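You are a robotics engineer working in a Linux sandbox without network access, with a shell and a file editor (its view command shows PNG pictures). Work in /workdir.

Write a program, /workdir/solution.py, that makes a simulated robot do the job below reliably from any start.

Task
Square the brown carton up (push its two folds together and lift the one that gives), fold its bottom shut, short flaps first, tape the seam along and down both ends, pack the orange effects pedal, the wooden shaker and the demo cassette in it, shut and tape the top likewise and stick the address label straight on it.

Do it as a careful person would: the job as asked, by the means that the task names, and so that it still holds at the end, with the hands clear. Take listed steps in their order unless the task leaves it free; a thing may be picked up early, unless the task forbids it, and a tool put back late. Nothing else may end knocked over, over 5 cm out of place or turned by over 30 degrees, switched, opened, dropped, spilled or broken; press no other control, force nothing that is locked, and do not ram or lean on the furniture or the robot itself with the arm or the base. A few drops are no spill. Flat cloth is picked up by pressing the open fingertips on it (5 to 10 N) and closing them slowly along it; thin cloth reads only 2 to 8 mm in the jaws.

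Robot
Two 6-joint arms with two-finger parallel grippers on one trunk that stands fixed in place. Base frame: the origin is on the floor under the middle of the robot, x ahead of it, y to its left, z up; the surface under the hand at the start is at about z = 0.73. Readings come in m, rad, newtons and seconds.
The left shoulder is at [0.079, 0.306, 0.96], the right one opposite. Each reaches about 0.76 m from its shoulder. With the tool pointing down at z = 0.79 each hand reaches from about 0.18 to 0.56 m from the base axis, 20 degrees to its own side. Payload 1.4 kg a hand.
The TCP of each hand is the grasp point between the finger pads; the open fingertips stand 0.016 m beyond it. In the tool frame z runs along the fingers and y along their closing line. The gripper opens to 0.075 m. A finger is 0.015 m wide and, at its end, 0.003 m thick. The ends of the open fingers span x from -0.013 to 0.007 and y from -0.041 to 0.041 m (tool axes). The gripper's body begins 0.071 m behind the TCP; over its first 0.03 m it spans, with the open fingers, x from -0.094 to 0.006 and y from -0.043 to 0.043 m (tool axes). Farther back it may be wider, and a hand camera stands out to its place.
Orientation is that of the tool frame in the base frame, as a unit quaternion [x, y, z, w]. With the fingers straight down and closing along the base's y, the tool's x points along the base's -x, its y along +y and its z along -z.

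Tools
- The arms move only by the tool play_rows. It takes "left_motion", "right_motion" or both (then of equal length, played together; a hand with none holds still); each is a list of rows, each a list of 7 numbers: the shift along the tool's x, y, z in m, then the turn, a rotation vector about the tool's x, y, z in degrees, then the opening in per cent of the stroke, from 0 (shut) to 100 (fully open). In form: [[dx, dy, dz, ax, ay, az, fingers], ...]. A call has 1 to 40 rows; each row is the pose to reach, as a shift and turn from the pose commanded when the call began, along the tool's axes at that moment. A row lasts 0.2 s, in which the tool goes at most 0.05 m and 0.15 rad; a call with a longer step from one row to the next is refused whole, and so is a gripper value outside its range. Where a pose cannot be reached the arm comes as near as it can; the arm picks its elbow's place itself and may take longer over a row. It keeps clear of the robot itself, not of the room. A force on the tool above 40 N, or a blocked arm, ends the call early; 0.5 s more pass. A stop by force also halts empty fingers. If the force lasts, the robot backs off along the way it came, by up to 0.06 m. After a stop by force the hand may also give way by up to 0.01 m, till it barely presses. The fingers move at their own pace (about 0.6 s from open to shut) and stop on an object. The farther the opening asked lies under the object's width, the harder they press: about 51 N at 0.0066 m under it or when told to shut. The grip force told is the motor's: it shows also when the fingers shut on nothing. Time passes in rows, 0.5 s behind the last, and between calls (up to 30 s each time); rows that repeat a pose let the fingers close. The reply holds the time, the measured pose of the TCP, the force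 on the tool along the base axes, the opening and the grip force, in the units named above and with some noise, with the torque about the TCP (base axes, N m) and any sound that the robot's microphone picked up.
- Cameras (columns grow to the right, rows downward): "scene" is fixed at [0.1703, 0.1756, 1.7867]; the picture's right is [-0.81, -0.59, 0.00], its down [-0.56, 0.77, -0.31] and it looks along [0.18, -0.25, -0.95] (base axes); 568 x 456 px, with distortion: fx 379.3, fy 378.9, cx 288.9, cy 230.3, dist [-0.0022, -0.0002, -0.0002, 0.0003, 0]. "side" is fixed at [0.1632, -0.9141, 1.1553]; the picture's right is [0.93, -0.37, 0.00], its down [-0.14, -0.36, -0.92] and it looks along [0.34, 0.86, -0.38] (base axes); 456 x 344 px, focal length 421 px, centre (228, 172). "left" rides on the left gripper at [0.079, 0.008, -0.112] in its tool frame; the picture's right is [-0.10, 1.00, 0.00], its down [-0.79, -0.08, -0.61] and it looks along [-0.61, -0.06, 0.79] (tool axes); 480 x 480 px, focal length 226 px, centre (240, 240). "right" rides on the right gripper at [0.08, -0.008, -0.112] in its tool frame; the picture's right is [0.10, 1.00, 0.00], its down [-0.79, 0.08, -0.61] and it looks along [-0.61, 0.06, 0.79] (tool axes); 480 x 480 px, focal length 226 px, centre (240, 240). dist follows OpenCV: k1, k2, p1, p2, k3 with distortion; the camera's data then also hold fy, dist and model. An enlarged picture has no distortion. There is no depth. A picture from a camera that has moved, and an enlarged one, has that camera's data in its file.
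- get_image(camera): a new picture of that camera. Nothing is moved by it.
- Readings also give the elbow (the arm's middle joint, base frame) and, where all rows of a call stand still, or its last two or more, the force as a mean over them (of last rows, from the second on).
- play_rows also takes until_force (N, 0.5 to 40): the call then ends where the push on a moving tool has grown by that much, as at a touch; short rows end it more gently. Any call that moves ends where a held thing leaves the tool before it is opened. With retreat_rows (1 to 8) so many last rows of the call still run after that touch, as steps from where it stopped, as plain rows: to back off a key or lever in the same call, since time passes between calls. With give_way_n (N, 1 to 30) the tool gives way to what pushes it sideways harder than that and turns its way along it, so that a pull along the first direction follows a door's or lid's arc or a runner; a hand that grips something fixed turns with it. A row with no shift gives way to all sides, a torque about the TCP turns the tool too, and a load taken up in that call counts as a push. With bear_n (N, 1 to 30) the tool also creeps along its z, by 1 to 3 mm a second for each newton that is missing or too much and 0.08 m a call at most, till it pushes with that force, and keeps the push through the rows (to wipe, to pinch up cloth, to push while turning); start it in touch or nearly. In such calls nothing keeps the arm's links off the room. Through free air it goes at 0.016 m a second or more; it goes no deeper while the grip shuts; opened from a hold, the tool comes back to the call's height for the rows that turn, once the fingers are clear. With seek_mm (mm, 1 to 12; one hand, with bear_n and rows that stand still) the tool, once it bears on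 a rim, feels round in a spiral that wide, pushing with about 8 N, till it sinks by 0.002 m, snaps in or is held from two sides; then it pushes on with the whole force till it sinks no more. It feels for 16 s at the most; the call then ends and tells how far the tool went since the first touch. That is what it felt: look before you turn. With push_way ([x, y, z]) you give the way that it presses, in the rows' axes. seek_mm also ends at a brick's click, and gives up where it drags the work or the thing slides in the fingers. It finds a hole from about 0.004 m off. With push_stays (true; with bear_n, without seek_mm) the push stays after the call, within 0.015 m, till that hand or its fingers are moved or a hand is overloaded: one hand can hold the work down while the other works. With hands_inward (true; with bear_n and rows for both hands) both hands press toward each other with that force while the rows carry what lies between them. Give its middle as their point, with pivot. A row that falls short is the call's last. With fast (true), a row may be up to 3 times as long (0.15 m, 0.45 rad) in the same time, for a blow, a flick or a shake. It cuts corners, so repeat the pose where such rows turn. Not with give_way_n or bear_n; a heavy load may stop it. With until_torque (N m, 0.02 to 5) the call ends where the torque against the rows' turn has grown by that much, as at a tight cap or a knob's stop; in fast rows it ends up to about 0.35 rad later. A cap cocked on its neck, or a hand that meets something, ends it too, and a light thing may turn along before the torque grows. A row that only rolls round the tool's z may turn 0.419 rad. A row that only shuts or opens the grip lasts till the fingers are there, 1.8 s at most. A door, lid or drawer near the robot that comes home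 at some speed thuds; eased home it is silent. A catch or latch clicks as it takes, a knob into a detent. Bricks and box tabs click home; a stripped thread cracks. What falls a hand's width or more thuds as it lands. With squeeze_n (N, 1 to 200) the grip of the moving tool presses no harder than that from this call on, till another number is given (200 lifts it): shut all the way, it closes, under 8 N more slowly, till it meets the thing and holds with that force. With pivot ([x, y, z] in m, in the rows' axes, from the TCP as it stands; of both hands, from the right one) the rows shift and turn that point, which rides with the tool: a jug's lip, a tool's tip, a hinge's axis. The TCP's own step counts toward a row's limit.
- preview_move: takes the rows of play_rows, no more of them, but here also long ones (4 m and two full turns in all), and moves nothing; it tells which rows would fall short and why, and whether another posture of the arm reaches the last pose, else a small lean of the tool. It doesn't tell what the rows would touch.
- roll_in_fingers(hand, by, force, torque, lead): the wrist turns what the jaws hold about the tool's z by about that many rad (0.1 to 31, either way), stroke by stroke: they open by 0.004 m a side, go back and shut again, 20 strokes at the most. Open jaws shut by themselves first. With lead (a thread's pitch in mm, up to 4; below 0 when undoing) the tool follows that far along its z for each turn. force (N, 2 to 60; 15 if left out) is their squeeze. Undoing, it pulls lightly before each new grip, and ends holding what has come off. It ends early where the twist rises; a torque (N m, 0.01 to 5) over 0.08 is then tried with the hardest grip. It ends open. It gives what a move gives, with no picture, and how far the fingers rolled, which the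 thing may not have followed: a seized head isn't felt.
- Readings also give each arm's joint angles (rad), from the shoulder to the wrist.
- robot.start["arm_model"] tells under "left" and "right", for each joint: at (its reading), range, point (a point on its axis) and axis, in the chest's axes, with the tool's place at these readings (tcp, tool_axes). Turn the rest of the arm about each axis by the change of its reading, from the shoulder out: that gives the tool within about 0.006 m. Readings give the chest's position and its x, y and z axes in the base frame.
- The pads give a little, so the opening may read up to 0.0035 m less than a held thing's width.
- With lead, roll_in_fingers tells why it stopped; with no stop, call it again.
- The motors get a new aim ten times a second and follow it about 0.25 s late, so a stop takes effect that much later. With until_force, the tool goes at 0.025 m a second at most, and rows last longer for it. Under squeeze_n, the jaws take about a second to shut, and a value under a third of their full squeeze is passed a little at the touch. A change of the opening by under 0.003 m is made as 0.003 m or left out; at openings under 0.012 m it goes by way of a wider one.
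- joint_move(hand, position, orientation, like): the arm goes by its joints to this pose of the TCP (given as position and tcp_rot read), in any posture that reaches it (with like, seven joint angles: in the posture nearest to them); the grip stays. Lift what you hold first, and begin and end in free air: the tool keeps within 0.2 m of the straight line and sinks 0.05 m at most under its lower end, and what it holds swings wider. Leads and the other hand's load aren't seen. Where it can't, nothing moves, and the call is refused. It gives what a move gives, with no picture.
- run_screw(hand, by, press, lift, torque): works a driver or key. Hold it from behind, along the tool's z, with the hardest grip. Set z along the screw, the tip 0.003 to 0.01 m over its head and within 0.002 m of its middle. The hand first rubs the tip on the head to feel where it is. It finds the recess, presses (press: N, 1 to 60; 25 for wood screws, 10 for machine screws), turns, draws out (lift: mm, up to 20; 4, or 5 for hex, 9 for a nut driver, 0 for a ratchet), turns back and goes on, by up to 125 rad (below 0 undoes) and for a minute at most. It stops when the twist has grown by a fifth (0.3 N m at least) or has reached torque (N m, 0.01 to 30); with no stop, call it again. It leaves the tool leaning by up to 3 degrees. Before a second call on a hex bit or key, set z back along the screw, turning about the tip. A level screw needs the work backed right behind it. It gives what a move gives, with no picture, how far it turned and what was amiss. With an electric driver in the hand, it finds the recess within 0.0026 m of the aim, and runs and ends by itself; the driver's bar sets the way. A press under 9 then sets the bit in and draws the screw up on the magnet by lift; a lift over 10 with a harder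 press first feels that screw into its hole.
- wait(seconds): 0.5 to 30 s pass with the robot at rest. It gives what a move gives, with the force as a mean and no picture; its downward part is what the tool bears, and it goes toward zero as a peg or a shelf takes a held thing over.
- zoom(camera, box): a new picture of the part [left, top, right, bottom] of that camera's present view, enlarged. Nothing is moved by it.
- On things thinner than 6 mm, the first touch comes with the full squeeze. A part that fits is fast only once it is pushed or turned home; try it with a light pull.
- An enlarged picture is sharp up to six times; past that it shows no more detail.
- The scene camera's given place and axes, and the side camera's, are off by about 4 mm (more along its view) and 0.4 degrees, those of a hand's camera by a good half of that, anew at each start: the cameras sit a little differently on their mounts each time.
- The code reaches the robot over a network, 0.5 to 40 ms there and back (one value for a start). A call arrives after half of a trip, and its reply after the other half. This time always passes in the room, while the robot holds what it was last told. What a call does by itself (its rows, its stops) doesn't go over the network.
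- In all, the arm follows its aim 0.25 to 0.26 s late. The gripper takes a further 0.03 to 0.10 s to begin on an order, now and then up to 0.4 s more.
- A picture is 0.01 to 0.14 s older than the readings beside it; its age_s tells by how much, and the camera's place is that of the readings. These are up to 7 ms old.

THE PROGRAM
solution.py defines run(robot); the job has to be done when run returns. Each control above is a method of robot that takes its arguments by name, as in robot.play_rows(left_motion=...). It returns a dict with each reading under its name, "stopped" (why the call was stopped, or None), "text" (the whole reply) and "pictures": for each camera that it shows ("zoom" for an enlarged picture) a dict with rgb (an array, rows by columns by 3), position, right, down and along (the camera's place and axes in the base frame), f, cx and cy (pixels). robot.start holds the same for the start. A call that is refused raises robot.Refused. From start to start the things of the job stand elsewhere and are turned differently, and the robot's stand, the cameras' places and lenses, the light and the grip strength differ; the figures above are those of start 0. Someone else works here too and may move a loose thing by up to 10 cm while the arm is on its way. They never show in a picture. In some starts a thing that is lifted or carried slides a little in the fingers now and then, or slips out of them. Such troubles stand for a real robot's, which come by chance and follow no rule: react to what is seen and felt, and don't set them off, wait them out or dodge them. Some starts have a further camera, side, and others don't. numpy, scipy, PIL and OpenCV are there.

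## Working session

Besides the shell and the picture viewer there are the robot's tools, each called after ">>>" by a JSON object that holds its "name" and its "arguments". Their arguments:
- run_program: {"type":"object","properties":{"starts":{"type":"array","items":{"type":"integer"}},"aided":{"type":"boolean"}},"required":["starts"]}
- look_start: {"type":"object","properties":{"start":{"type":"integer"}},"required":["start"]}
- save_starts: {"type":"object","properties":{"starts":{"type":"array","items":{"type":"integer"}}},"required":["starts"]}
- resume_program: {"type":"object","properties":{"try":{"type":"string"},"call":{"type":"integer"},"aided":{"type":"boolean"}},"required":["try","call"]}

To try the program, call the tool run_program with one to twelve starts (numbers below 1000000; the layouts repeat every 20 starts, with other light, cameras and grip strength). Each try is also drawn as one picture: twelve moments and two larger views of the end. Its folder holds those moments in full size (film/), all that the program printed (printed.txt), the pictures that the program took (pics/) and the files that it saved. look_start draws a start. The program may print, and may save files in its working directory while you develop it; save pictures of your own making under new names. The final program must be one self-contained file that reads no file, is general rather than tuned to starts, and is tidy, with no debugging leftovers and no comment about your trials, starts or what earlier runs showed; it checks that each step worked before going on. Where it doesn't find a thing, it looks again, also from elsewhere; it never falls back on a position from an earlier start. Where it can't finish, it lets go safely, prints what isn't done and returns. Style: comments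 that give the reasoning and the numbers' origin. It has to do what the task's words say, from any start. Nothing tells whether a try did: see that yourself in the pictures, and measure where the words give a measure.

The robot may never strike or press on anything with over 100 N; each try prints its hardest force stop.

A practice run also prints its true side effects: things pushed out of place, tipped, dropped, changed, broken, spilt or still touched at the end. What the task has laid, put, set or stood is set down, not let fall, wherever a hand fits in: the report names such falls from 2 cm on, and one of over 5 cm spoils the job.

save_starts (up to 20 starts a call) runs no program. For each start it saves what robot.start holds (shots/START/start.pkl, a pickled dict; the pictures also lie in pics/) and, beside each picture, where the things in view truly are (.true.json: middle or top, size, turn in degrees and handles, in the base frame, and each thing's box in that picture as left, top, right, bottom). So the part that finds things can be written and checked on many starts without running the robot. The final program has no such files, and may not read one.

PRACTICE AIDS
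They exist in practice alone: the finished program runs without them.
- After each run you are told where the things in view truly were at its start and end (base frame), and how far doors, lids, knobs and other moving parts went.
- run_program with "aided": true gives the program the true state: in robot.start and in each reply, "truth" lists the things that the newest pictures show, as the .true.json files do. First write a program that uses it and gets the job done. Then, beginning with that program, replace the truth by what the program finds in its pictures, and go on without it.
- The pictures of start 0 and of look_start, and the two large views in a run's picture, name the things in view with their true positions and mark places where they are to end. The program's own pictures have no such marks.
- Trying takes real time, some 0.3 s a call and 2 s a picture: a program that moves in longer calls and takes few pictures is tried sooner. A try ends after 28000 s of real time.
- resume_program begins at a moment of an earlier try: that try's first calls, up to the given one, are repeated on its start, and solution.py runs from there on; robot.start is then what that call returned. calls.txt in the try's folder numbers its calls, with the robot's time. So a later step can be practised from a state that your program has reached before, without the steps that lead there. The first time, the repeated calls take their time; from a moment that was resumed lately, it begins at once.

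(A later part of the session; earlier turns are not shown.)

```bash
cd /workdir; ls; wc -l src/*.py t/*.py
```

```text
ck
dev
go.sh
last.sh
mont.py
old
pics
runs
shots
solution.py
src
start0
t
v
  211 src/a_base.py
  146 src/b_body.py
  243 src/c_space.py
  107 src/d_sight.py
   14 src/e_sizes.py
  164 src/f_look.py
  230 src/g_things.py
  125 src/h_survey.py
  233 src/j_handle.py
  163 src/k_open.py
   82 t/dbg.py
   27 t/off.py
   15 t/offp.py
   12 t/p1.py
    5 t/r1.py
   22 t/r2.py
   11 t/s1.py
   30 t/s2.py
   12 t/s3.py
   15 t/s4.py
    8 t/v1.py
    5 t/v2.py
 1880 total
```

```bash
cd /workdir; cat src/a_base.py src/b_body.py
```

```text
import copy
import itertools
import re

import cv2
import numpy as np
from scipy import ndimage, optimize
from scipy.spatial import KDTree
from scipy.spatial.transform import Rotation

UP = np.array([0.0, 0.0, 1.0])
DEG = np.pi / 180
HANDS = ("left", "right")
BENCH = 0.73  # the bench's top. The arms are calibrated against it, so it is exact in the frame used here.


class Failed(Exception):
    """A step did not work and could not be put right."""


class Slipped(Failed):
    """What a hand held has left it."""


def vec(*values):
    return np.array(values, float)


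def xyz(x, y, z):
    """Points from coordinates, each a number or an array."""
    return np.stack(np.broadcast_arrays(x, y, z), -1).astype(float)


def dot(a, b):
    return np.sum(a * b, axis=-1)


def unit(v):
    v = np.asarray(v, float)
    return v / np.linalg.norm(v, axis=-1, keepdims=True)


def turn(axis, degrees):
    """Rotation matrices about an axis; `degrees` may be an array."""
    return Rotation.from_rotvec(unit(axis) * np.asarray(degrees, float)[..., None] * DEG).as_matrix()


def rotvec(matrix):
    return Rotation.from_matrix(matrix).as_rotvec()


def sin(degrees):
    return np.sin(np.asarray(degrees) * DEG)


def cos(degrees):
    return np.cos(np.asarray(degrees) * DEG)


def heading(degrees):
    return np.stack([cos(degrees), sin(degrees), 0 * cos(degrees)], -1)


def bearing(v):
    return np.arctan2(v[..., 1], v[..., 0]) / DEG


def wrap(degrees, period=360.0):
    return (degrees + period / 2) % period - period / 2


class Pose:
    """A rigid frame, or a stack of them: origin p and axes R (as columns)."""

    def __init__(self, p=(0, 0, 0), R=None):
        p, R = np.array(p, float), np.eye(3) if R is None else np.array(R, float)
        self.p, self.R = p + 0 * R[..., 0], R + 0 * p[..., None]

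    @staticmethod
    def stack(poses):
        return Pose([pose.p for pose in poses], [pose.R for pose in poses])

    def __getitem__(self, index):
        return Pose(self.p[index], self.R[index])

    def __mul__(self, other):
        return Pose(self.p + (self.R @ other.p[..., None])[..., 0], self.R @ other.R)

    def __call__(self, *point):
        """Points given in this frame, in the parent frame."""
        points = np.asarray(point[0] if len(point) == 1 else point, float)
        origin = self.p[..., None, :] if self.p.ndim > 1 and points.ndim > 1 else self.p
        return points @ self.R.swapaxes(-1, -2) + origin

    def inv(self):
        back = self.R.swapaxes(-1, -2)
        return Pose(-(back @ self.p[..., None])[..., 0], back)

    def moved(self, shift):
        return Pose(self.p + shift, self.R)

    def turned(self, axis, degrees, about=None):
        about = self.p if about is None else about
        R = turn(axis, degrees)
        return Pose(about + R @ (self.p - about), R @ self.R)

    def toward(self, other, share):
        part = Rotation.from_rotvec(share * rotvec(other.R @ self.R.T)).as_matrix()
        return Pose(self.p + share * (other.p - self.p), part @ self.R)

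    def gap(self, other):
        """Distance (m) and angle (rad) to another pose."""
        return np.linalg.norm(other.p - self.p), np.linalg.norm(rotvec(other.R @ self.R.T))


def flat_pose(x, y, degrees):
    return Pose(xyz(x, y, BENCH), turn(UP, degrees))


def slight(error, about):
    """The motion by a shift and a rotation vector (six numbers) about a point."""
    return Pose(about + error[:3], Rotation.from_rotvec(error[3:]).as_matrix()) * Pose(-about)


def aim(along, camera_side):
    """Tool axes with the fingers along `along` and the camera (tool x) toward `camera_side`."""
    z = unit(along)
    x = unit(camera_side - z * dot(camera_side, z)[..., None])
    return np.stack([x, np.cross(z, x), z + 0 * x], -1)


def grid(*axes):
    """Every combination of these values, as one array for each."""
    return [values.ravel() for values in np.meshgrid(*map(np.atleast_1d, axes), indexing="ij")]


class Kinematics:
    """One arm's geometry, read from robot.start["arm_model"], for its six real joints.

    The arm is a yaw joint, three pitch joints in one plane, a wrist yaw and a roll,
    so a pose can be solved in closed form. All methods but `pushing` take stacks too.
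    """

    REAL = [0, 1, 3, 4, 5, 6]
    STIFFNESS = vec(80, 80, 80, 10, 10, 10)  # N m/rad: reported joint torque over joint lag

    def __init__(self, model, chest):
        self.zero = np.array(model["at"])[self.REAL]
        self.low, self.high = np.array(model["range"])[self.REAL].T
        self.points = chest(np.array(model["point"])[self.REAL])
        self.axes = unit(np.array(model["axis"])[self.REAL] @ chest.R.T)
        self.tool = chest * Pose(model["tcp"], Rotation.from_matrix(np.array(model["tool_axes"]).T).as_matrix())
        base, shoulder, elbow, pitch, yaw, roll = self.points
        self.base = vec(base[0], base[1], shoulder[2])
        self.mirror = np.sign(self.axes[0, 2])
        self.offset = np.linalg.norm(shoulder - self.base)
        self.upper, self.fore = np.linalg.norm(elbow - shoulder), np.linalg.norm(pitch - elbow)
        outward = np.cross(self.axes[1], UP)
        self.crank = np.arctan2((pitch - elbow) @ outward, (pitch - elbow)[2]) - self.zero[1] - self.zero[2]
        wrist = roll + self.axes[5] * ((yaw - roll) @ self.axes[5])
        self.link = np.linalg.norm(wrist - pitch)
        self.wrist = self.tool.inv()(wrist)
        self.offsets, self.mount = np.zeros(6), Pose()

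    def corrected(self, error):
        """This arm with its joints' zeros off by error[:6] and its base moved by error[6:]."""
        arm = copy.copy(self)
        arm.offsets, arm.mount = error[:6], slight(error[6:], self.base)
        return arm

    def chain(self, q):
        """The tool's pose, and a point on and the direction of each joint's axis."""
        angles = (np.asarray(q) + self.offsets - self.zero) / DEG
        none = 0 * angles[..., :1]
        frame = Pose(self.mount.p + none, self.mount.R + none[..., None])
        points, axes = [], []
        for i, (point, axis) in enumerate(zip(self.points, self.axes)):
            points.append(frame(point))
            axes.append(frame.R @ axis)
            R = frame.R @ turn(axis, angles[..., i])
            frame = Pose(points[-1] - R @ point, R)
        return frame * self.tool, np.stack(points, -2), np.stack(axes, -2)

    def solve(self, goal):
        """Joint angles for a pose, and how far the nearest joint is from its stop (rad; below 0: out of reach)."""
        goal = self.mount.inv() * goal
        w = goal(self.wrist) - self.base
        radius = np.hypot(w[..., 0], w[..., 1])
        out, side = heading(bearing(w)), heading(bearing(w) + 90)
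        x, z = goal.R[..., 0], goal.R[..., 2]
        pitch = np.arctan2(dot(z, out), z[..., 2]) % (2 * np.pi)
        r, h = radius - self.offset - self.link * np.sin(pitch), w[..., 2] - self.link * np.cos(pitch)
        reach = np.hypot(r, h)
        cosine = (reach ** 2 - self.upper ** 2 - self.fore ** 2) / (2 * self.upper * self.fore)
        bend = np.arccos(np.clip(cosine, -1, 1))
        shoulder = np.arctan2(r, h) - np.arctan2(self.fore * np.sin(bend), self.upper + self.fore * np.cos(bend))
        elbow = bend - self.crank
        normal = out * np.cos(pitch)[..., None] - UP * np.sin(pitch)[..., None]
        q = np.stack([self.mirror * bearing(w) * DEG, shoulder, elbow, pitch - shoulder - elbow,
                      np.arccos(np.clip(self.mirror * dot(z, side), -1, 1)),
                      self.mirror * np.arctan2(dot(np.cross(normal, x), z), dot(normal, x))], -1) - self.offsets
        # A stretched elbow counts as a stop too: 0.3 rad of bend is 6 mm short of full reach.
        stretch = np.where(cosine < 1, bend - 0.3, -0.3 - 5 * (reach - self.upper - self.fore))
        return q, np.minimum(np.minimum(q - self.low, self.high - q).min(-1), stretch)

    def pushing(self, pose, *loads):
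        """The command that leaves the soft joints at `pose` while they exert each (force, point) of `loads`."""
        q = self.solve(pose)[0]
        reached, points, axes = self.chain(q)
        torque = sum(np.cross(axes, at - points) @ force for force, at in loads)
        return self.chain(q + torque / self.STIFFNESS)[0] * reached.inv() * pose
from a_base import *

# Each hand's camera in its tool frame, from the robot's description.
CAMERA = {hand: Pose((0.0795, 0.008 * side, -0.112), aim(vec(-0.61, -0.06 * side, 0.79), vec(-0.1 * side, 1, 0)))
          for hand, side in zip(HANDS, (1, -1))}


class View:
    """A picture with its camera: maps between pixels and the base frame."""

    def __init__(self, data, correction=Pose()):
        self.rgb = np.ascontiguousarray(data["rgb"])
        self.size = vec(*self.rgb.shape[1::-1])
        self.given = Pose(data["position"], aim(data["along"], np.array(data["right"], float)))
        self.pose = correction * self.given
        self.f = vec(data["f"], data.get("fy", data["f"]))
        self.c = vec(data["cx"], data["cy"])
        self.dist = np.array(data.get("dist", np.zeros(5)), float)

    def pixel(self, points):
        d = (points - self.pose.p) @ self.pose.R
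        xy = d[..., :2] / np.maximum(d[..., 2:], 1e-3)
        if self.dist.any():
            k1, k2, p1, p2, k3 = self.dist
            x, y = xy[..., 0], xy[..., 1]
            r2 = np.minimum(x * x + y * y, 1.5)
            radial = 1 + r2 * (k1 + r2 * (k2 + r2 * k3))
            xy = np.stack([x * radial + 2 * p1 * x * y + p2 * (r2 + 2 * x * x),
                           y * radial + p1 * (r2 + 2 * y * y) + 2 * p2 * x * y], -1)
        return xy * self.f + self.c - 0.5

    def ray(self, pixels):
        xy = (np.asarray(pixels, float) + 0.5 - self.c) / self.f
        if self.dist.any():
            xy = cv2.undistortPoints(xy.reshape(-1, 1, 2), np.eye(3), self.dist).reshape(xy.shape)
        return np.concatenate([xy, np.ones_like(xy[..., :1])], -1) @ self.pose.R.T

    def hit(self, pixels, z):
        """Where the pixels' rays meet the level z."""
        d = self.ray(pixels)
        return self.pose.p + d * ((z - self.pose.p[2]) / d[..., 2:])


class Body:
    """The robot's controls in absolute, corrected poses. Keeps track of the commanded pose of each hand.

    `read` is each arm as its motors tell it, `arm` as it truly is; they are alike until the calibration.
    """

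    def __init__(self, robot):
        self.robot = robot
        self.state = dict(robot.start)
        chest = Pose(self.state["chest position"], np.array(self.state["chest axes"]).T)
        self.read = {h: Kinematics(robot.start["arm_model"][h], chest) for h in HANDS}
        self.arm = dict(self.read)
        self.mounts = {camera: Pose() for camera in HANDS + ("scene",)}  # how each camera is off
        self.cmd = {h: self.pose(h) for h in HANDS}
        self.grip = {h: 0.075 for h in HANDS}

    def call(self, name, **arguments):
        reply = getattr(self.robot, name)(**arguments)
        self.state.update(reply)
        return reply

    def joints(self, hand):
        return np.array(self.state[hand + "_joint angles"])[Kinematics.REAL]

    def correction(self, hand, q, mount=Pose()):
        """The motion from where the tool (or what is mounted on it) is read at these angles to where it is."""
        return self.arm[hand].chain(q)[0] * mount * self.read[hand].chain(q)[0].inv()

    def pose(self, hand):
        told = Pose(self.state[hand + "_position"], Rotation.from_quat(self.state[hand + "_tcp_rot"]).as_matrix())
        return self.correction(hand, self.joints(hand)) * told

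    def force(self, hand):
        return np.array(self.state[hand + "_force"])

    def width(self, hand):
        return self.state[hand + "_grip_width"]

    def view(self, camera, data):
        mount = self.mounts[camera]
        return View(data, self.correction(camera, self.joints(camera), mount) if camera in HANDS else mount)

    def wait(self, seconds=0.5):
        self.call("wait", seconds=seconds)

    def move(self, paths, speed=0.15, spin=35.0, hold=0, **options):
        """Lead the hands through their lists of poses (m/s, degrees/s); both keep in step.

        A number in a list is a new opening in m. Returns why the move was stopped, or None.
        """
        paths = {h: list(p) if isinstance(p, (list, tuple)) else [p] for h, p in paths.items()}
        now = {h: (self.cmd[h], self.grip[h]) for h in paths}
        rows = []
        for k in range(max(len(p) for p in paths.values())):
            goal, count = dict(now), 1
            for h, path in paths.items():
                if k < len(path) and isinstance(path[k], Pose):
                    goal[h] = (path[k], now[h][1])
                    far, angle = now[h][0].gap(path[k])
                    # A row lasts 0.2 s and may go 0.05 m and 0.15 rad, of which the correction may take a little.
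                    count = max(count, int(np.ceil(max(far / min(0.2 * speed, 0.045),
                                                       angle / min(0.2 * spin * DEG, 0.135)) - 1e-6)))
                elif k < len(path):
                    goal[h] = (now[h][0], float(np.clip(path[k], 0, 0.075)))
            rows += [{h: (now[h][0].toward(goal[h][0], i / count), goal[h][1]) for h in paths}
                     for i in range(1, count + 1)]
            now = goal
        rows += [now] * hold
        for first in range(0, len(rows), 40):
            stopped = self.play(rows[first:first + 40], options)
            if stopped:
                return stopped
        return None

    def glide(self, paths, **options):
        """A move that nothing should stop."""
        stopped = self.move(paths, **options)
        if stopped:
            raise (Slipped if "held thing" in stopped else Failed)(f"a move was stopped: {stopped}")

    def play(self, rows, options):
        motions = {}
        for h in rows[0]:
            poses = Pose.stack([self.cmd[h]] + [row[h][0] for row in rows])
            told = self.correction(h, self.arm[h].solve(poses)[0]).inv() * poses
            steps = told[0].inv() * told[1:]
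            openings = [row[h][1] / 0.00075 for row in rows]
            motions[h + "_motion"] = np.column_stack([steps.p, rotvec(steps.R) / DEG, np.clip(openings, 0, 100)]).tolist()
        reply = self.call("play_rows", **motions, **options)
        stopped = reply["stopped"]
        found = re.search(r"row (\d+)", stopped or "")
        k = min(int(found.group(1)), len(rows)) - 1 if found else len(rows) - 1
        for h in rows[0]:
            start, (end, self.grip[h]) = rows[k - 1][h][0] if k else self.cmd[h], rows[k][h]
            if stopped and "now the measured one" in reply["text"]:
                end = self.pose(h)
            elif stopped:
                # The command is left on the stopped row's line, as far along as the tool got.
                line = end.p - start.p
                share = (self.pose(h).p - start.p) @ line / max(line @ line, 1e-8)
                end = start.toward(end, float(np.clip(share, -3, 1)))
            self.cmd[h] = end
        return stopped
```

```bash
cd /workdir; cat src/c_space.py src/d_sight.py src/e_sizes.py
```

```text
from b_body import *

TIP = 0.016  # the fingertips stand this far beyond the TCP
CUBE = np.array(list(itertools.product((-1.0, 1.0), repeat=3)))


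def tipped(point, R):
    """The TCP pose that puts the fingertips' end at `point`."""
    return Pose(point - TIP * R[..., 2], R)


def by_tip(point, along, camera_side):
    return tipped(point, aim(along, camera_side))


def hand_balls(opening):
    """The gripper as balls (x, y, z, radius) in the tool frame, for an opening in m. The fingertips come first."""
    balls = []
    # A finger is a wedge: flat on the camera's side, widening toward -x, thickening outward.
    for back, width, thick in ((0.003, 0.010, 0.003), (0.012, 0.020, 0.005), (0.024, 0.031, 0.007),
                               (0.038, 0.043, 0.013), (0.052, 0.056, 0.020), (0.066, 0.078, 0.026),
                               (0.082, 0.102, 0.030)):
        r = thick / 2
        balls += [(x, side * (opening / 2 + r), TIP - back, r) for side in (-1, 1)
                  for x in np.linspace(0.007 - r, 0.007 - width + r, 2 if back < 0.02 else 4)]
    balls += [(x, y, -0.088, 0.014) for x in (-0.007, -0.032, -0.057, -0.082) for y in (-0.03, 0.03)]
    balls += [(x, 0, -0.088, 0.014) for x in (-0.007, -0.044, -0.082)]
    balls += [(-0.08, 0, -0.11, 0.016)] + [(-0.044, 0, z, 0.031) for z in (-0.115, -0.14, -0.166)]
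    balls += [(x, 0, -0.127, 0.010) for x in (0.0, 0.02, 0.04, 0.06)] + [(0.085, 0, -0.126, 0.022)]
    return np.array(balls)


def sized(points, radii):
    return np.concatenate([points, np.broadcast_to(np.asarray(radii, float)[..., None], points.shape[:-1] + (1,))], -1)


def placed(balls, pose):
    return sized(pose(balls[:, :3]), balls[:, 3])


def arm_balls(arm, q, carried):
    """Balls in the base frame: first those `carried` in the tool frame, then the arm's links."""
    pose, points, _ = arm.chain(q)
    shoulder, elbow, pitch, yaw = (points[..., i, :] for i in (1, 2, 3, 4))
    wrist = pose(arm.wrist)
    motor = unit(yaw - wrist)  # the wrist yaw motor sits beside the hand, on its axis
    links = [(elbow + (pitch - elbow) * s, 0.045 - 0.008 * s) for s in np.linspace(0, 1, 7)]
    links += [(shoulder + (elbow - shoulder) * s, 0.04) for s in (0.5, 0.75)]
    links += [(wrist + motor * 0.055, 0.036), ((wrist + pitch) / 2 + motor * 0.045, 0.034)]
    links = sized(np.stack([p for p, _ in links], -2), [r for _, r in links])
    return np.concatenate([placed(carried, pose), links], -2)


class Block:
    """A box that stands for a thing the arms must keep off."""

    def __init__(self, name, frame, size):
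        self.name, self.frame, self.half = name, frame, np.array(size, float) / 2

    def distance(self, points):
        d = np.abs((points - self.frame.p) @ self.frame.R) - self.half
        outside = np.maximum(d, 0)
        return np.sqrt(dot(outside, outside)) + np.minimum(d.max(-1), 0)

    def corners(self):
        return self.frame(CUBE * self.half)

    def within(self, parent, name=None):
        """This block, given in the frame `parent`, in the frame that `parent` is given in."""
        return Block(name or self.name, parent * self.frame, 2 * self.half)

    def balls(self, radius):
        """The box's shell as balls of this radius, in the parent frame."""
        inner = np.maximum(self.half - 0.8 * radius, 0)
        axes = [np.linspace(-h, h, int(np.ceil(h / radius * 1.2)) + 1) for h in inner]
        points = xyz(*grid(*axes))
        return sized(self.frame(points[(np.abs(points) >= inner - 1e-9).any(-1)]), radius)


def span(xs, ys, zs, name=""):
    """The block between these limits."""
    limits = np.array([xs, ys, zs], float)
    return Block(name, Pose(limits.mean(1)), np.ptp(limits, axis=1))


class Cloud:
    """Balls as an obstacle: the other arm and what it holds."""

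    def __init__(self, name, balls):
        radii = np.ceil(balls[:, 3] / 0.004 - 0.25) * 0.004  # a few sizes, each with its search tree
        self.name, self.trees = name, [(KDTree(balls[radii == radius, :3]), radius) for radius in np.unique(radii)]

    def distance(self, points):
        return np.min([tree.query(points)[0] - radius for tree, radius in self.trees], 0)


def gaps(balls, obstacles):
    """Each ball's gap to the nearest obstacle, up to 0.1 m."""
    least = np.full(balls.shape[:-1], 0.1)
    flat = balls.reshape(-1, 4)
    low, high = flat[:, :3].min(0), flat[:, :3].max(0)
    for thing in obstacles:
        if thing.distance((low + high) / 2) < np.linalg.norm(high - low) / 2 + 0.1:
            least = np.minimum(least, thing.distance(balls[..., :3]) - balls[..., 3])
    return least


def clearance(balls, obstacles):
    return gaps(balls, obstacles).min(-1)


def orientations(most=70, step=10, rolls=24):
    """A grid of tool axes that lean up to `most` degrees from straight down."""
    leans = [turn(heading(azimuth), lean) for lean in np.arange(0, most + 1, step)
             for azimuth in np.linspace(0, 360, max(1, round(360 * sin(lean) / step)), endpoint=False)]
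    upright = aim(-UP, heading(np.arange(rolls) * 360 / rolls))
    return (np.array(leans)[:, None] @ upright).reshape(-1, 3, 3)


def smoothest(options, weight=0.25):
    """One of the (poses, scores) for each station, such that the worst score is high and the turns are small."""
    cost, back = None, []
    for k, (poses, scores) in enumerate(options):
        own = np.exp(-4 * scores)
        if k:
            before = options[k - 1][0].R.reshape(-1, 9)
            angle = np.arccos(np.clip((poses.R.reshape(-1, 9) @ before.T - 1) / 2, -1, 1))
            total = cost + weight * angle ** 2 * (1 + (angle / 0.6) ** 4)
            back.append(total.argmin(1))
            own = own + total.min(1)
        cost = own
    chosen = [int(cost.argmin())]
    for table in reversed(back):
        chosen.insert(0, int(table[chosen[0]]))
    return [o[0][i] for o, i in zip(options, chosen)], min(o[1][i] for o, i in zip(options, chosen))


def find_way(start, goal, free, low, high, rng):
    """A list of joint angles from start to goal with `free` straight moves between them (two growing trees)."""
    if free(start, goal):
        return [start, goal]
    trees = [([start], [None]), ([goal], [None])]
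    for k in range(600):
        (nodes, parents), (others, _) = trees[k % 2], trees[1 - k % 2]
        middle = start + (goal - start) * rng.random()
        target = np.clip(middle + rng.normal(size=6) * vec(0.6, 0.6, 0.6, 0.6, 0.5, 0.6) * (0.5 + k / 200), low, high)
        near = int(np.linalg.norm(np.array(nodes) - target, axis=1).argmin())
        step = target - nodes[near]
        new = nodes[near] + step * min(1, 0.6 / np.linalg.norm(step))
        if not free(nodes[near], new):
            continue
        nodes.append(new)
        parents.append(near)
        meet = int(np.linalg.norm(np.array(others) - new, axis=1).argmin())
        if free(new, others[meet]):
            halves = []
            for (points, links), i in zip(trees, (len(nodes) - 1, meet)[::1 - 2 * (k % 2)]):
                halves.append([])
                while i is not None:
                    halves[-1].append(points[i])
                    i = links[i]
            way = halves[0][::-1] + halves[1]
            short = [way[0]]
            while len(way) > 1:
                way = way[next(i for i in range(len(way) - 1, 0, -1) if i == 1 or free(way[0], way[i])):]
                short.append(way[0])
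            return short
    return None


class Mover(Body):
    """A body that knows what stands around it and plans its moves."""

    def __init__(self, robot):
        super().__init__(robot)
        self.load = {h: np.zeros((0, 4)) for h in HANDS}  # what each hand holds, as balls in the tool frame
        self.rng = np.random.default_rng(0)
        x, z = self.arm["left"].base[[0, 2]]
        # The plate that carries the arms, the mast between them and the arms' pedestals.
        self.trunk = [Block("plate", Pose((x - 0.045, 0, z - 0.07)), (0.23, 0.76, 0.03)),
                      Block("mast", Pose((x - 0.09, 0, z + 0.4)), (0.12, 0.12, 0.9))]
        self.trunk += [Block("pedestal", Pose(self.arm[h].base - 0.02 * UP), (0.08, 0.08, 0.12)) for h in HANDS]

    def carried(self, hand, opening=None):
        opening = self.grip[hand] if opening is None else opening
        return np.vstack([hand_balls(opening), self.load[hand]])

    def other(self, hand, pose=None):
        """The other arm as an obstacle, where it is or at `pose`."""
        h = HANDS[hand == "left"]
        q = self.joints(h) if pose is None else self.arm[h].solve(pose)[0]
        return Cloud(h + " arm", arm_balls(self.arm[h], q, self.carried(h))[20:])

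    def ease(self, hand, poses, far, near=(), opening=None):
        """How well poses suit the arm: 1 with 0.35 rad to every joint's stop and 3 cm of room, 0 at the limit.

        What the fingers work on is `near`: to that, the gap need only grow with the distance from their tips.
        """
        q, margin = self.arm[hand].solve(poses)
        balls = arm_balls(self.arm[hand], q, self.carried(hand, opening))
        room = clearance(balls, list(far) + self.trunk) / 0.03
        back = np.linalg.norm(balls[..., 8:, :3] - poses(0, 0, TIP)[..., None, :], axis=-1)
        close = (gaps(balls[..., 8:, :], near) / np.minimum(0.3 * back, 0.025)).min(-1)
        return np.minimum(np.minimum(room, close), margin / 0.35)

    def options(self, hand, poses, far, near=(), opening=None, liking=0.0):
        """The reachable ones of these poses and their scores, for `smoothest`."""
        reach = self.arm[hand].solve(poses)[1]
        keep = reach >= min(0.05, np.sort(reach)[-min(8, len(reach))])
        return poses[keep], np.minimum(self.ease(hand, poses[keep], far, near, opening), 1.2) + (liking + 0 * reach)[keep]

    def travel(self, hand, goal, obstacles, speed=0.24):
        """Take a hand to a pose through free air, 3 cm clear of everything where its ends allow that."""
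        arm, carried = self.arm[hand], self.carried(hand, max(self.width(hand), self.grip[hand]))
        obstacles = list(obstacles) + self.trunk + [self.other(hand)]
        (start, _), (end, margin) = arm.solve(self.cmd[hand]), arm.solve(goal)
        if margin < -0.02:
            raise Failed(f"the {hand} arm does not reach its goal")
        ends = np.array([start, end])
        tight = clearance(arm_balls(arm, ends, carried), obstacles)

        def between(a, b, step):
            return np.linspace(a, b, int(np.abs(b - a).max() / step) + 2)

        for wanted in (0.03, 0.015):
            def free(a, b):
                q = between(a, b, 0.05)
                away = np.abs(q[:, None] - ends).max(-1)
                need = np.minimum((tight - 0.003 + 0.06 * away).min(-1), wanted)
                return (clearance(arm_balls(arm, q, carried), obstacles) >= need).all()

            way = find_way(start, end, free, arm.low + 0.05, arm.high - 0.05, self.rng)
            if way:
                break
        else:
            raise Failed(f"no free way for the {hand} arm")
        fine = arm.chain(np.vstack([between(a, b, 0.01)[1:] for a, b in zip(way, way[1:])]))[0]
        poses = [self.cmd[hand]]
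        for k in range(1, len(fine.p)):
            far, angle = poses[-1].gap(fine[k])
            if far > 0.2 * speed or angle > 0.14:
                poses.append(fine[k - 1])
        self.glide({hand: poses[1:] + [goal]}, speed=0.25, spin=42)
from c_space import *

# Colours as (log R/G, log B/G) less those of the green bench top, which takes out each camera's cast.
TINTS = {"bench": (0, 0), "grey": (0.2, 0.12), "card": (0.41, -0.18), "wood": (0.54, -0.33), "tape": (0.66, -0.76),
         "orange": (0.87, -1.25), "red": (1.25, -0.03), "blue": (-0.5, 0.28), "yellow": (0.33, -0.58)}
COLD = ("bench", "grey", "blue")


def log_colour(rgb):
    logs = np.log(cv2.GaussianBlur(rgb.astype(np.float32), (0, 0), 0.8) + 4)
    return logs[..., [0, 2]] - logs[..., 1:2], logs[..., 1]


def bench_tint(rgb):
    """The bench's colour in a picture of bench and card: where both of them are frequent."""
    tint = log_colour(rgb)[0].reshape(-1, 2)
    bins = np.arange(-0.5, 0.11, 0.01)
    counts = [ndimage.gaussian_filter(np.histogram2d(*(tint - TINTS[name]).T, bins=[bins, bins])[0], 2)
              for name in ("bench", "card")]
    return bins[list(np.unravel_index((counts[0] * counts[1]).argmax(), counts[0].shape))] + 0.005


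def silhouette(view, hulls, scale=1):
    """The picture's mask of a union of convex bodies."""
    mask = np.zeros((scale * view.size[::-1]).astype(int), np.uint8)
    pixels = np.clip(((view.pixel(np.concatenate(hulls)) + 0.5) * scale - 0.5) * 16, -1e5, 1e5).round().astype(np.int32)
    first = 0
    for hull in hulls:
        cv2.fillConvexPoly(mask, cv2.convexHull(pixels[first:first + len(hull)]), 1, shift=4)
        first += len(hull)
    return mask


def robot_hulls(arm, q, opening):
    """An arm as convex bodies with 4 mm to spare: two fingers, the gripper's parts, the links."""
    own = hand_balls(opening)
    balls, finger = arm_balls(arm, q, own), np.arange(48)
    parts = [finger[own[finger, 1] < 0], finger[own[finger, 1] > 0], np.r_[48:60], np.r_[60:63], np.r_[63:68],
             np.r_[68:75], np.r_[68, 75, 76], np.r_[62, 74, 77, 78]]
    rays = unit(np.vstack([CUBE, np.eye(3), -np.eye(3)]))
    return [(balls[part, None, :3] + (1.1 * balls[part, None, 3:] + 0.004) * rays).reshape(-1, 3) for part in parts]


class Picture:
    """A view with its colours sorted out. `hidden` marks what the robot itself covers."""

    def __init__(self, view, bench, hidden):
        self.view, self.hidden = view, hidden > 0
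        tint, self.light = log_colour(view.rgb)
        self.far = {name: np.linalg.norm(tint - bench - colour, axis=-1) for name, colour in TINTS.items()}
        bench = self.light[self.far["bench"] < 0.1]
        self.light -= np.median(bench if len(bench) else self.light)
        # Under a grey level of 12 the colour is noise; from 30 on it is sound.
        # What is grey and darker than the bench may be a part of the robot, and so tells nothing.
        murky = (self.far["grey"] < 0.17) & (self.light < -0.3)
        self.trust = np.clip((view.rgb[..., 1] - 12.0) / 18, 0, 1) * ~self.hidden * ~murky

    def evidence(self, *names):
        """From 1 where a pixel has one of these colours to -1 where it has another; 0 where it can't be told."""
        if names == ("white",):
            # Paper is 0.45 to 0.8 lighter than the bench in log terms; other grey things here are darker than it.
            return np.minimum(self.evidence("grey"), np.clip((self.light - 0.1) * 5, -1, 1)) * ~self.hidden
        own = np.min([self.far[name] for name in names], 0)
        other = np.min([far for name, far in self.far.items() if name not in names], 0)
        evidence = np.clip(2 * (other - own) / (other + own), -1, 1) * self.trust
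        if names[0] not in COLD:
            # Shade and sheen turn one warm colour into another, so those speak only weakly against each other.
            evidence[(evidence < 0) & (other < np.min([self.far[name] for name in COLD], 0))] *= 0.15
        return evidence.astype(np.float32)


def covered(view, evidence, hulls):
    return float(np.vdot(evidence, silhouette(view, hulls).astype(np.float32)))


def best_fit(score, start, steps, rounds=3):
    """The parameters near `start` with the highest score; `steps` are their likely errors."""
    x, steps = np.array(start, float), np.array(steps, float)
    for size in 0.35 ** np.arange(rounds):
        simplex = np.vstack([0 * x, np.eye(len(x))]) - 1 / (len(x) + 1)
        simplex[0] = 0
        found = optimize.minimize(lambda d: -score(x + d * steps * size), 0 * x, method="Nelder-Mead",
                                  options=dict(initial_simplex=simplex, xatol=0.06, fatol=1e9, maxfev=60 * len(x)))
        x = x + found.x * steps * size
    return x


def agreement(view, evidence, hulls):
    """How well a shape matches, from 0 to 1: it has the colour inside its outline and lacks it just outside.

    A shape with less than half of its outline in sight matches the less for it.
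    """
    inside = silhouette(view, hulls)
    width = int(np.clip(np.sqrt(inside.sum()) / 15, 1, 8))
    near, far = (cv2.dilate(inside, np.ones((2 * k + 1,) * 2, np.uint8)) for k in (1, 1 + width))
    inner, outer = evidence[inside > 0], evidence[far > near]
    whole = cv2.convexHull(view.pixel(np.concatenate(hulls)).astype(np.float32))
    share = np.count_nonzero(outer) / (cv2.arcLength(whole, True) * width + 1)
    within, without = (np.maximum(part, 0).sum() / (np.abs(part).sum() + 1) for part in (inner, outer))
    return float(within - without) * min(1.0, share / 0.5)


def blobs(mask, least):
    """The pixels (column, row) of each patch of at least so many, the largest first."""
    count, labels, stats, _ = cv2.connectedComponentsWithStats(mask.astype(np.uint8))
    order = sorted(range(1, count), key=lambda i: -stats[i, cv2.CC_STAT_AREA])
    return [np.argwhere(labels == i)[:, ::-1] for i in order if stats[i, cv2.CC_STAT_AREA] >= least]
from d_sight import *

# The carton, measured on pictures of it: half the distance between its walls' mid-planes, the card's thickness.
LONG, SHORT, CARD = 0.1067, 0.0767, 0.0033
# Half the height of the walls: to the hinges of the long flaps, and to those of the short ones. The flaps' length.
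RIM, LOW_RIM, FLAP = 0.051, 0.047, 0.0755

# The flat carton in the frame of its lowest wall (x from fold to fold, y toward its top flaps): four walls with flaps.
FLAT = [span(xs, (-half, half), zs).corners()
        for (x0, x1), rim, inset, zs in (((-0.105, 0.105), RIM, 0.002, (0, 0.0033)),
                                         ((0.105, 0.255), LOW_RIM, 0.004, (0.001, 0.0065)),
                                         ((-0.105, 0.045), LOW_RIM, 0.004, (0.0045, 0.009)),
                                         ((0.045, 0.255), RIM, 0.002, (0.009, 0.0123)))
        for xs, half in (((x0, x1), rim), ((x0 + inset, x1 - inset), rim + FLAP))]
```

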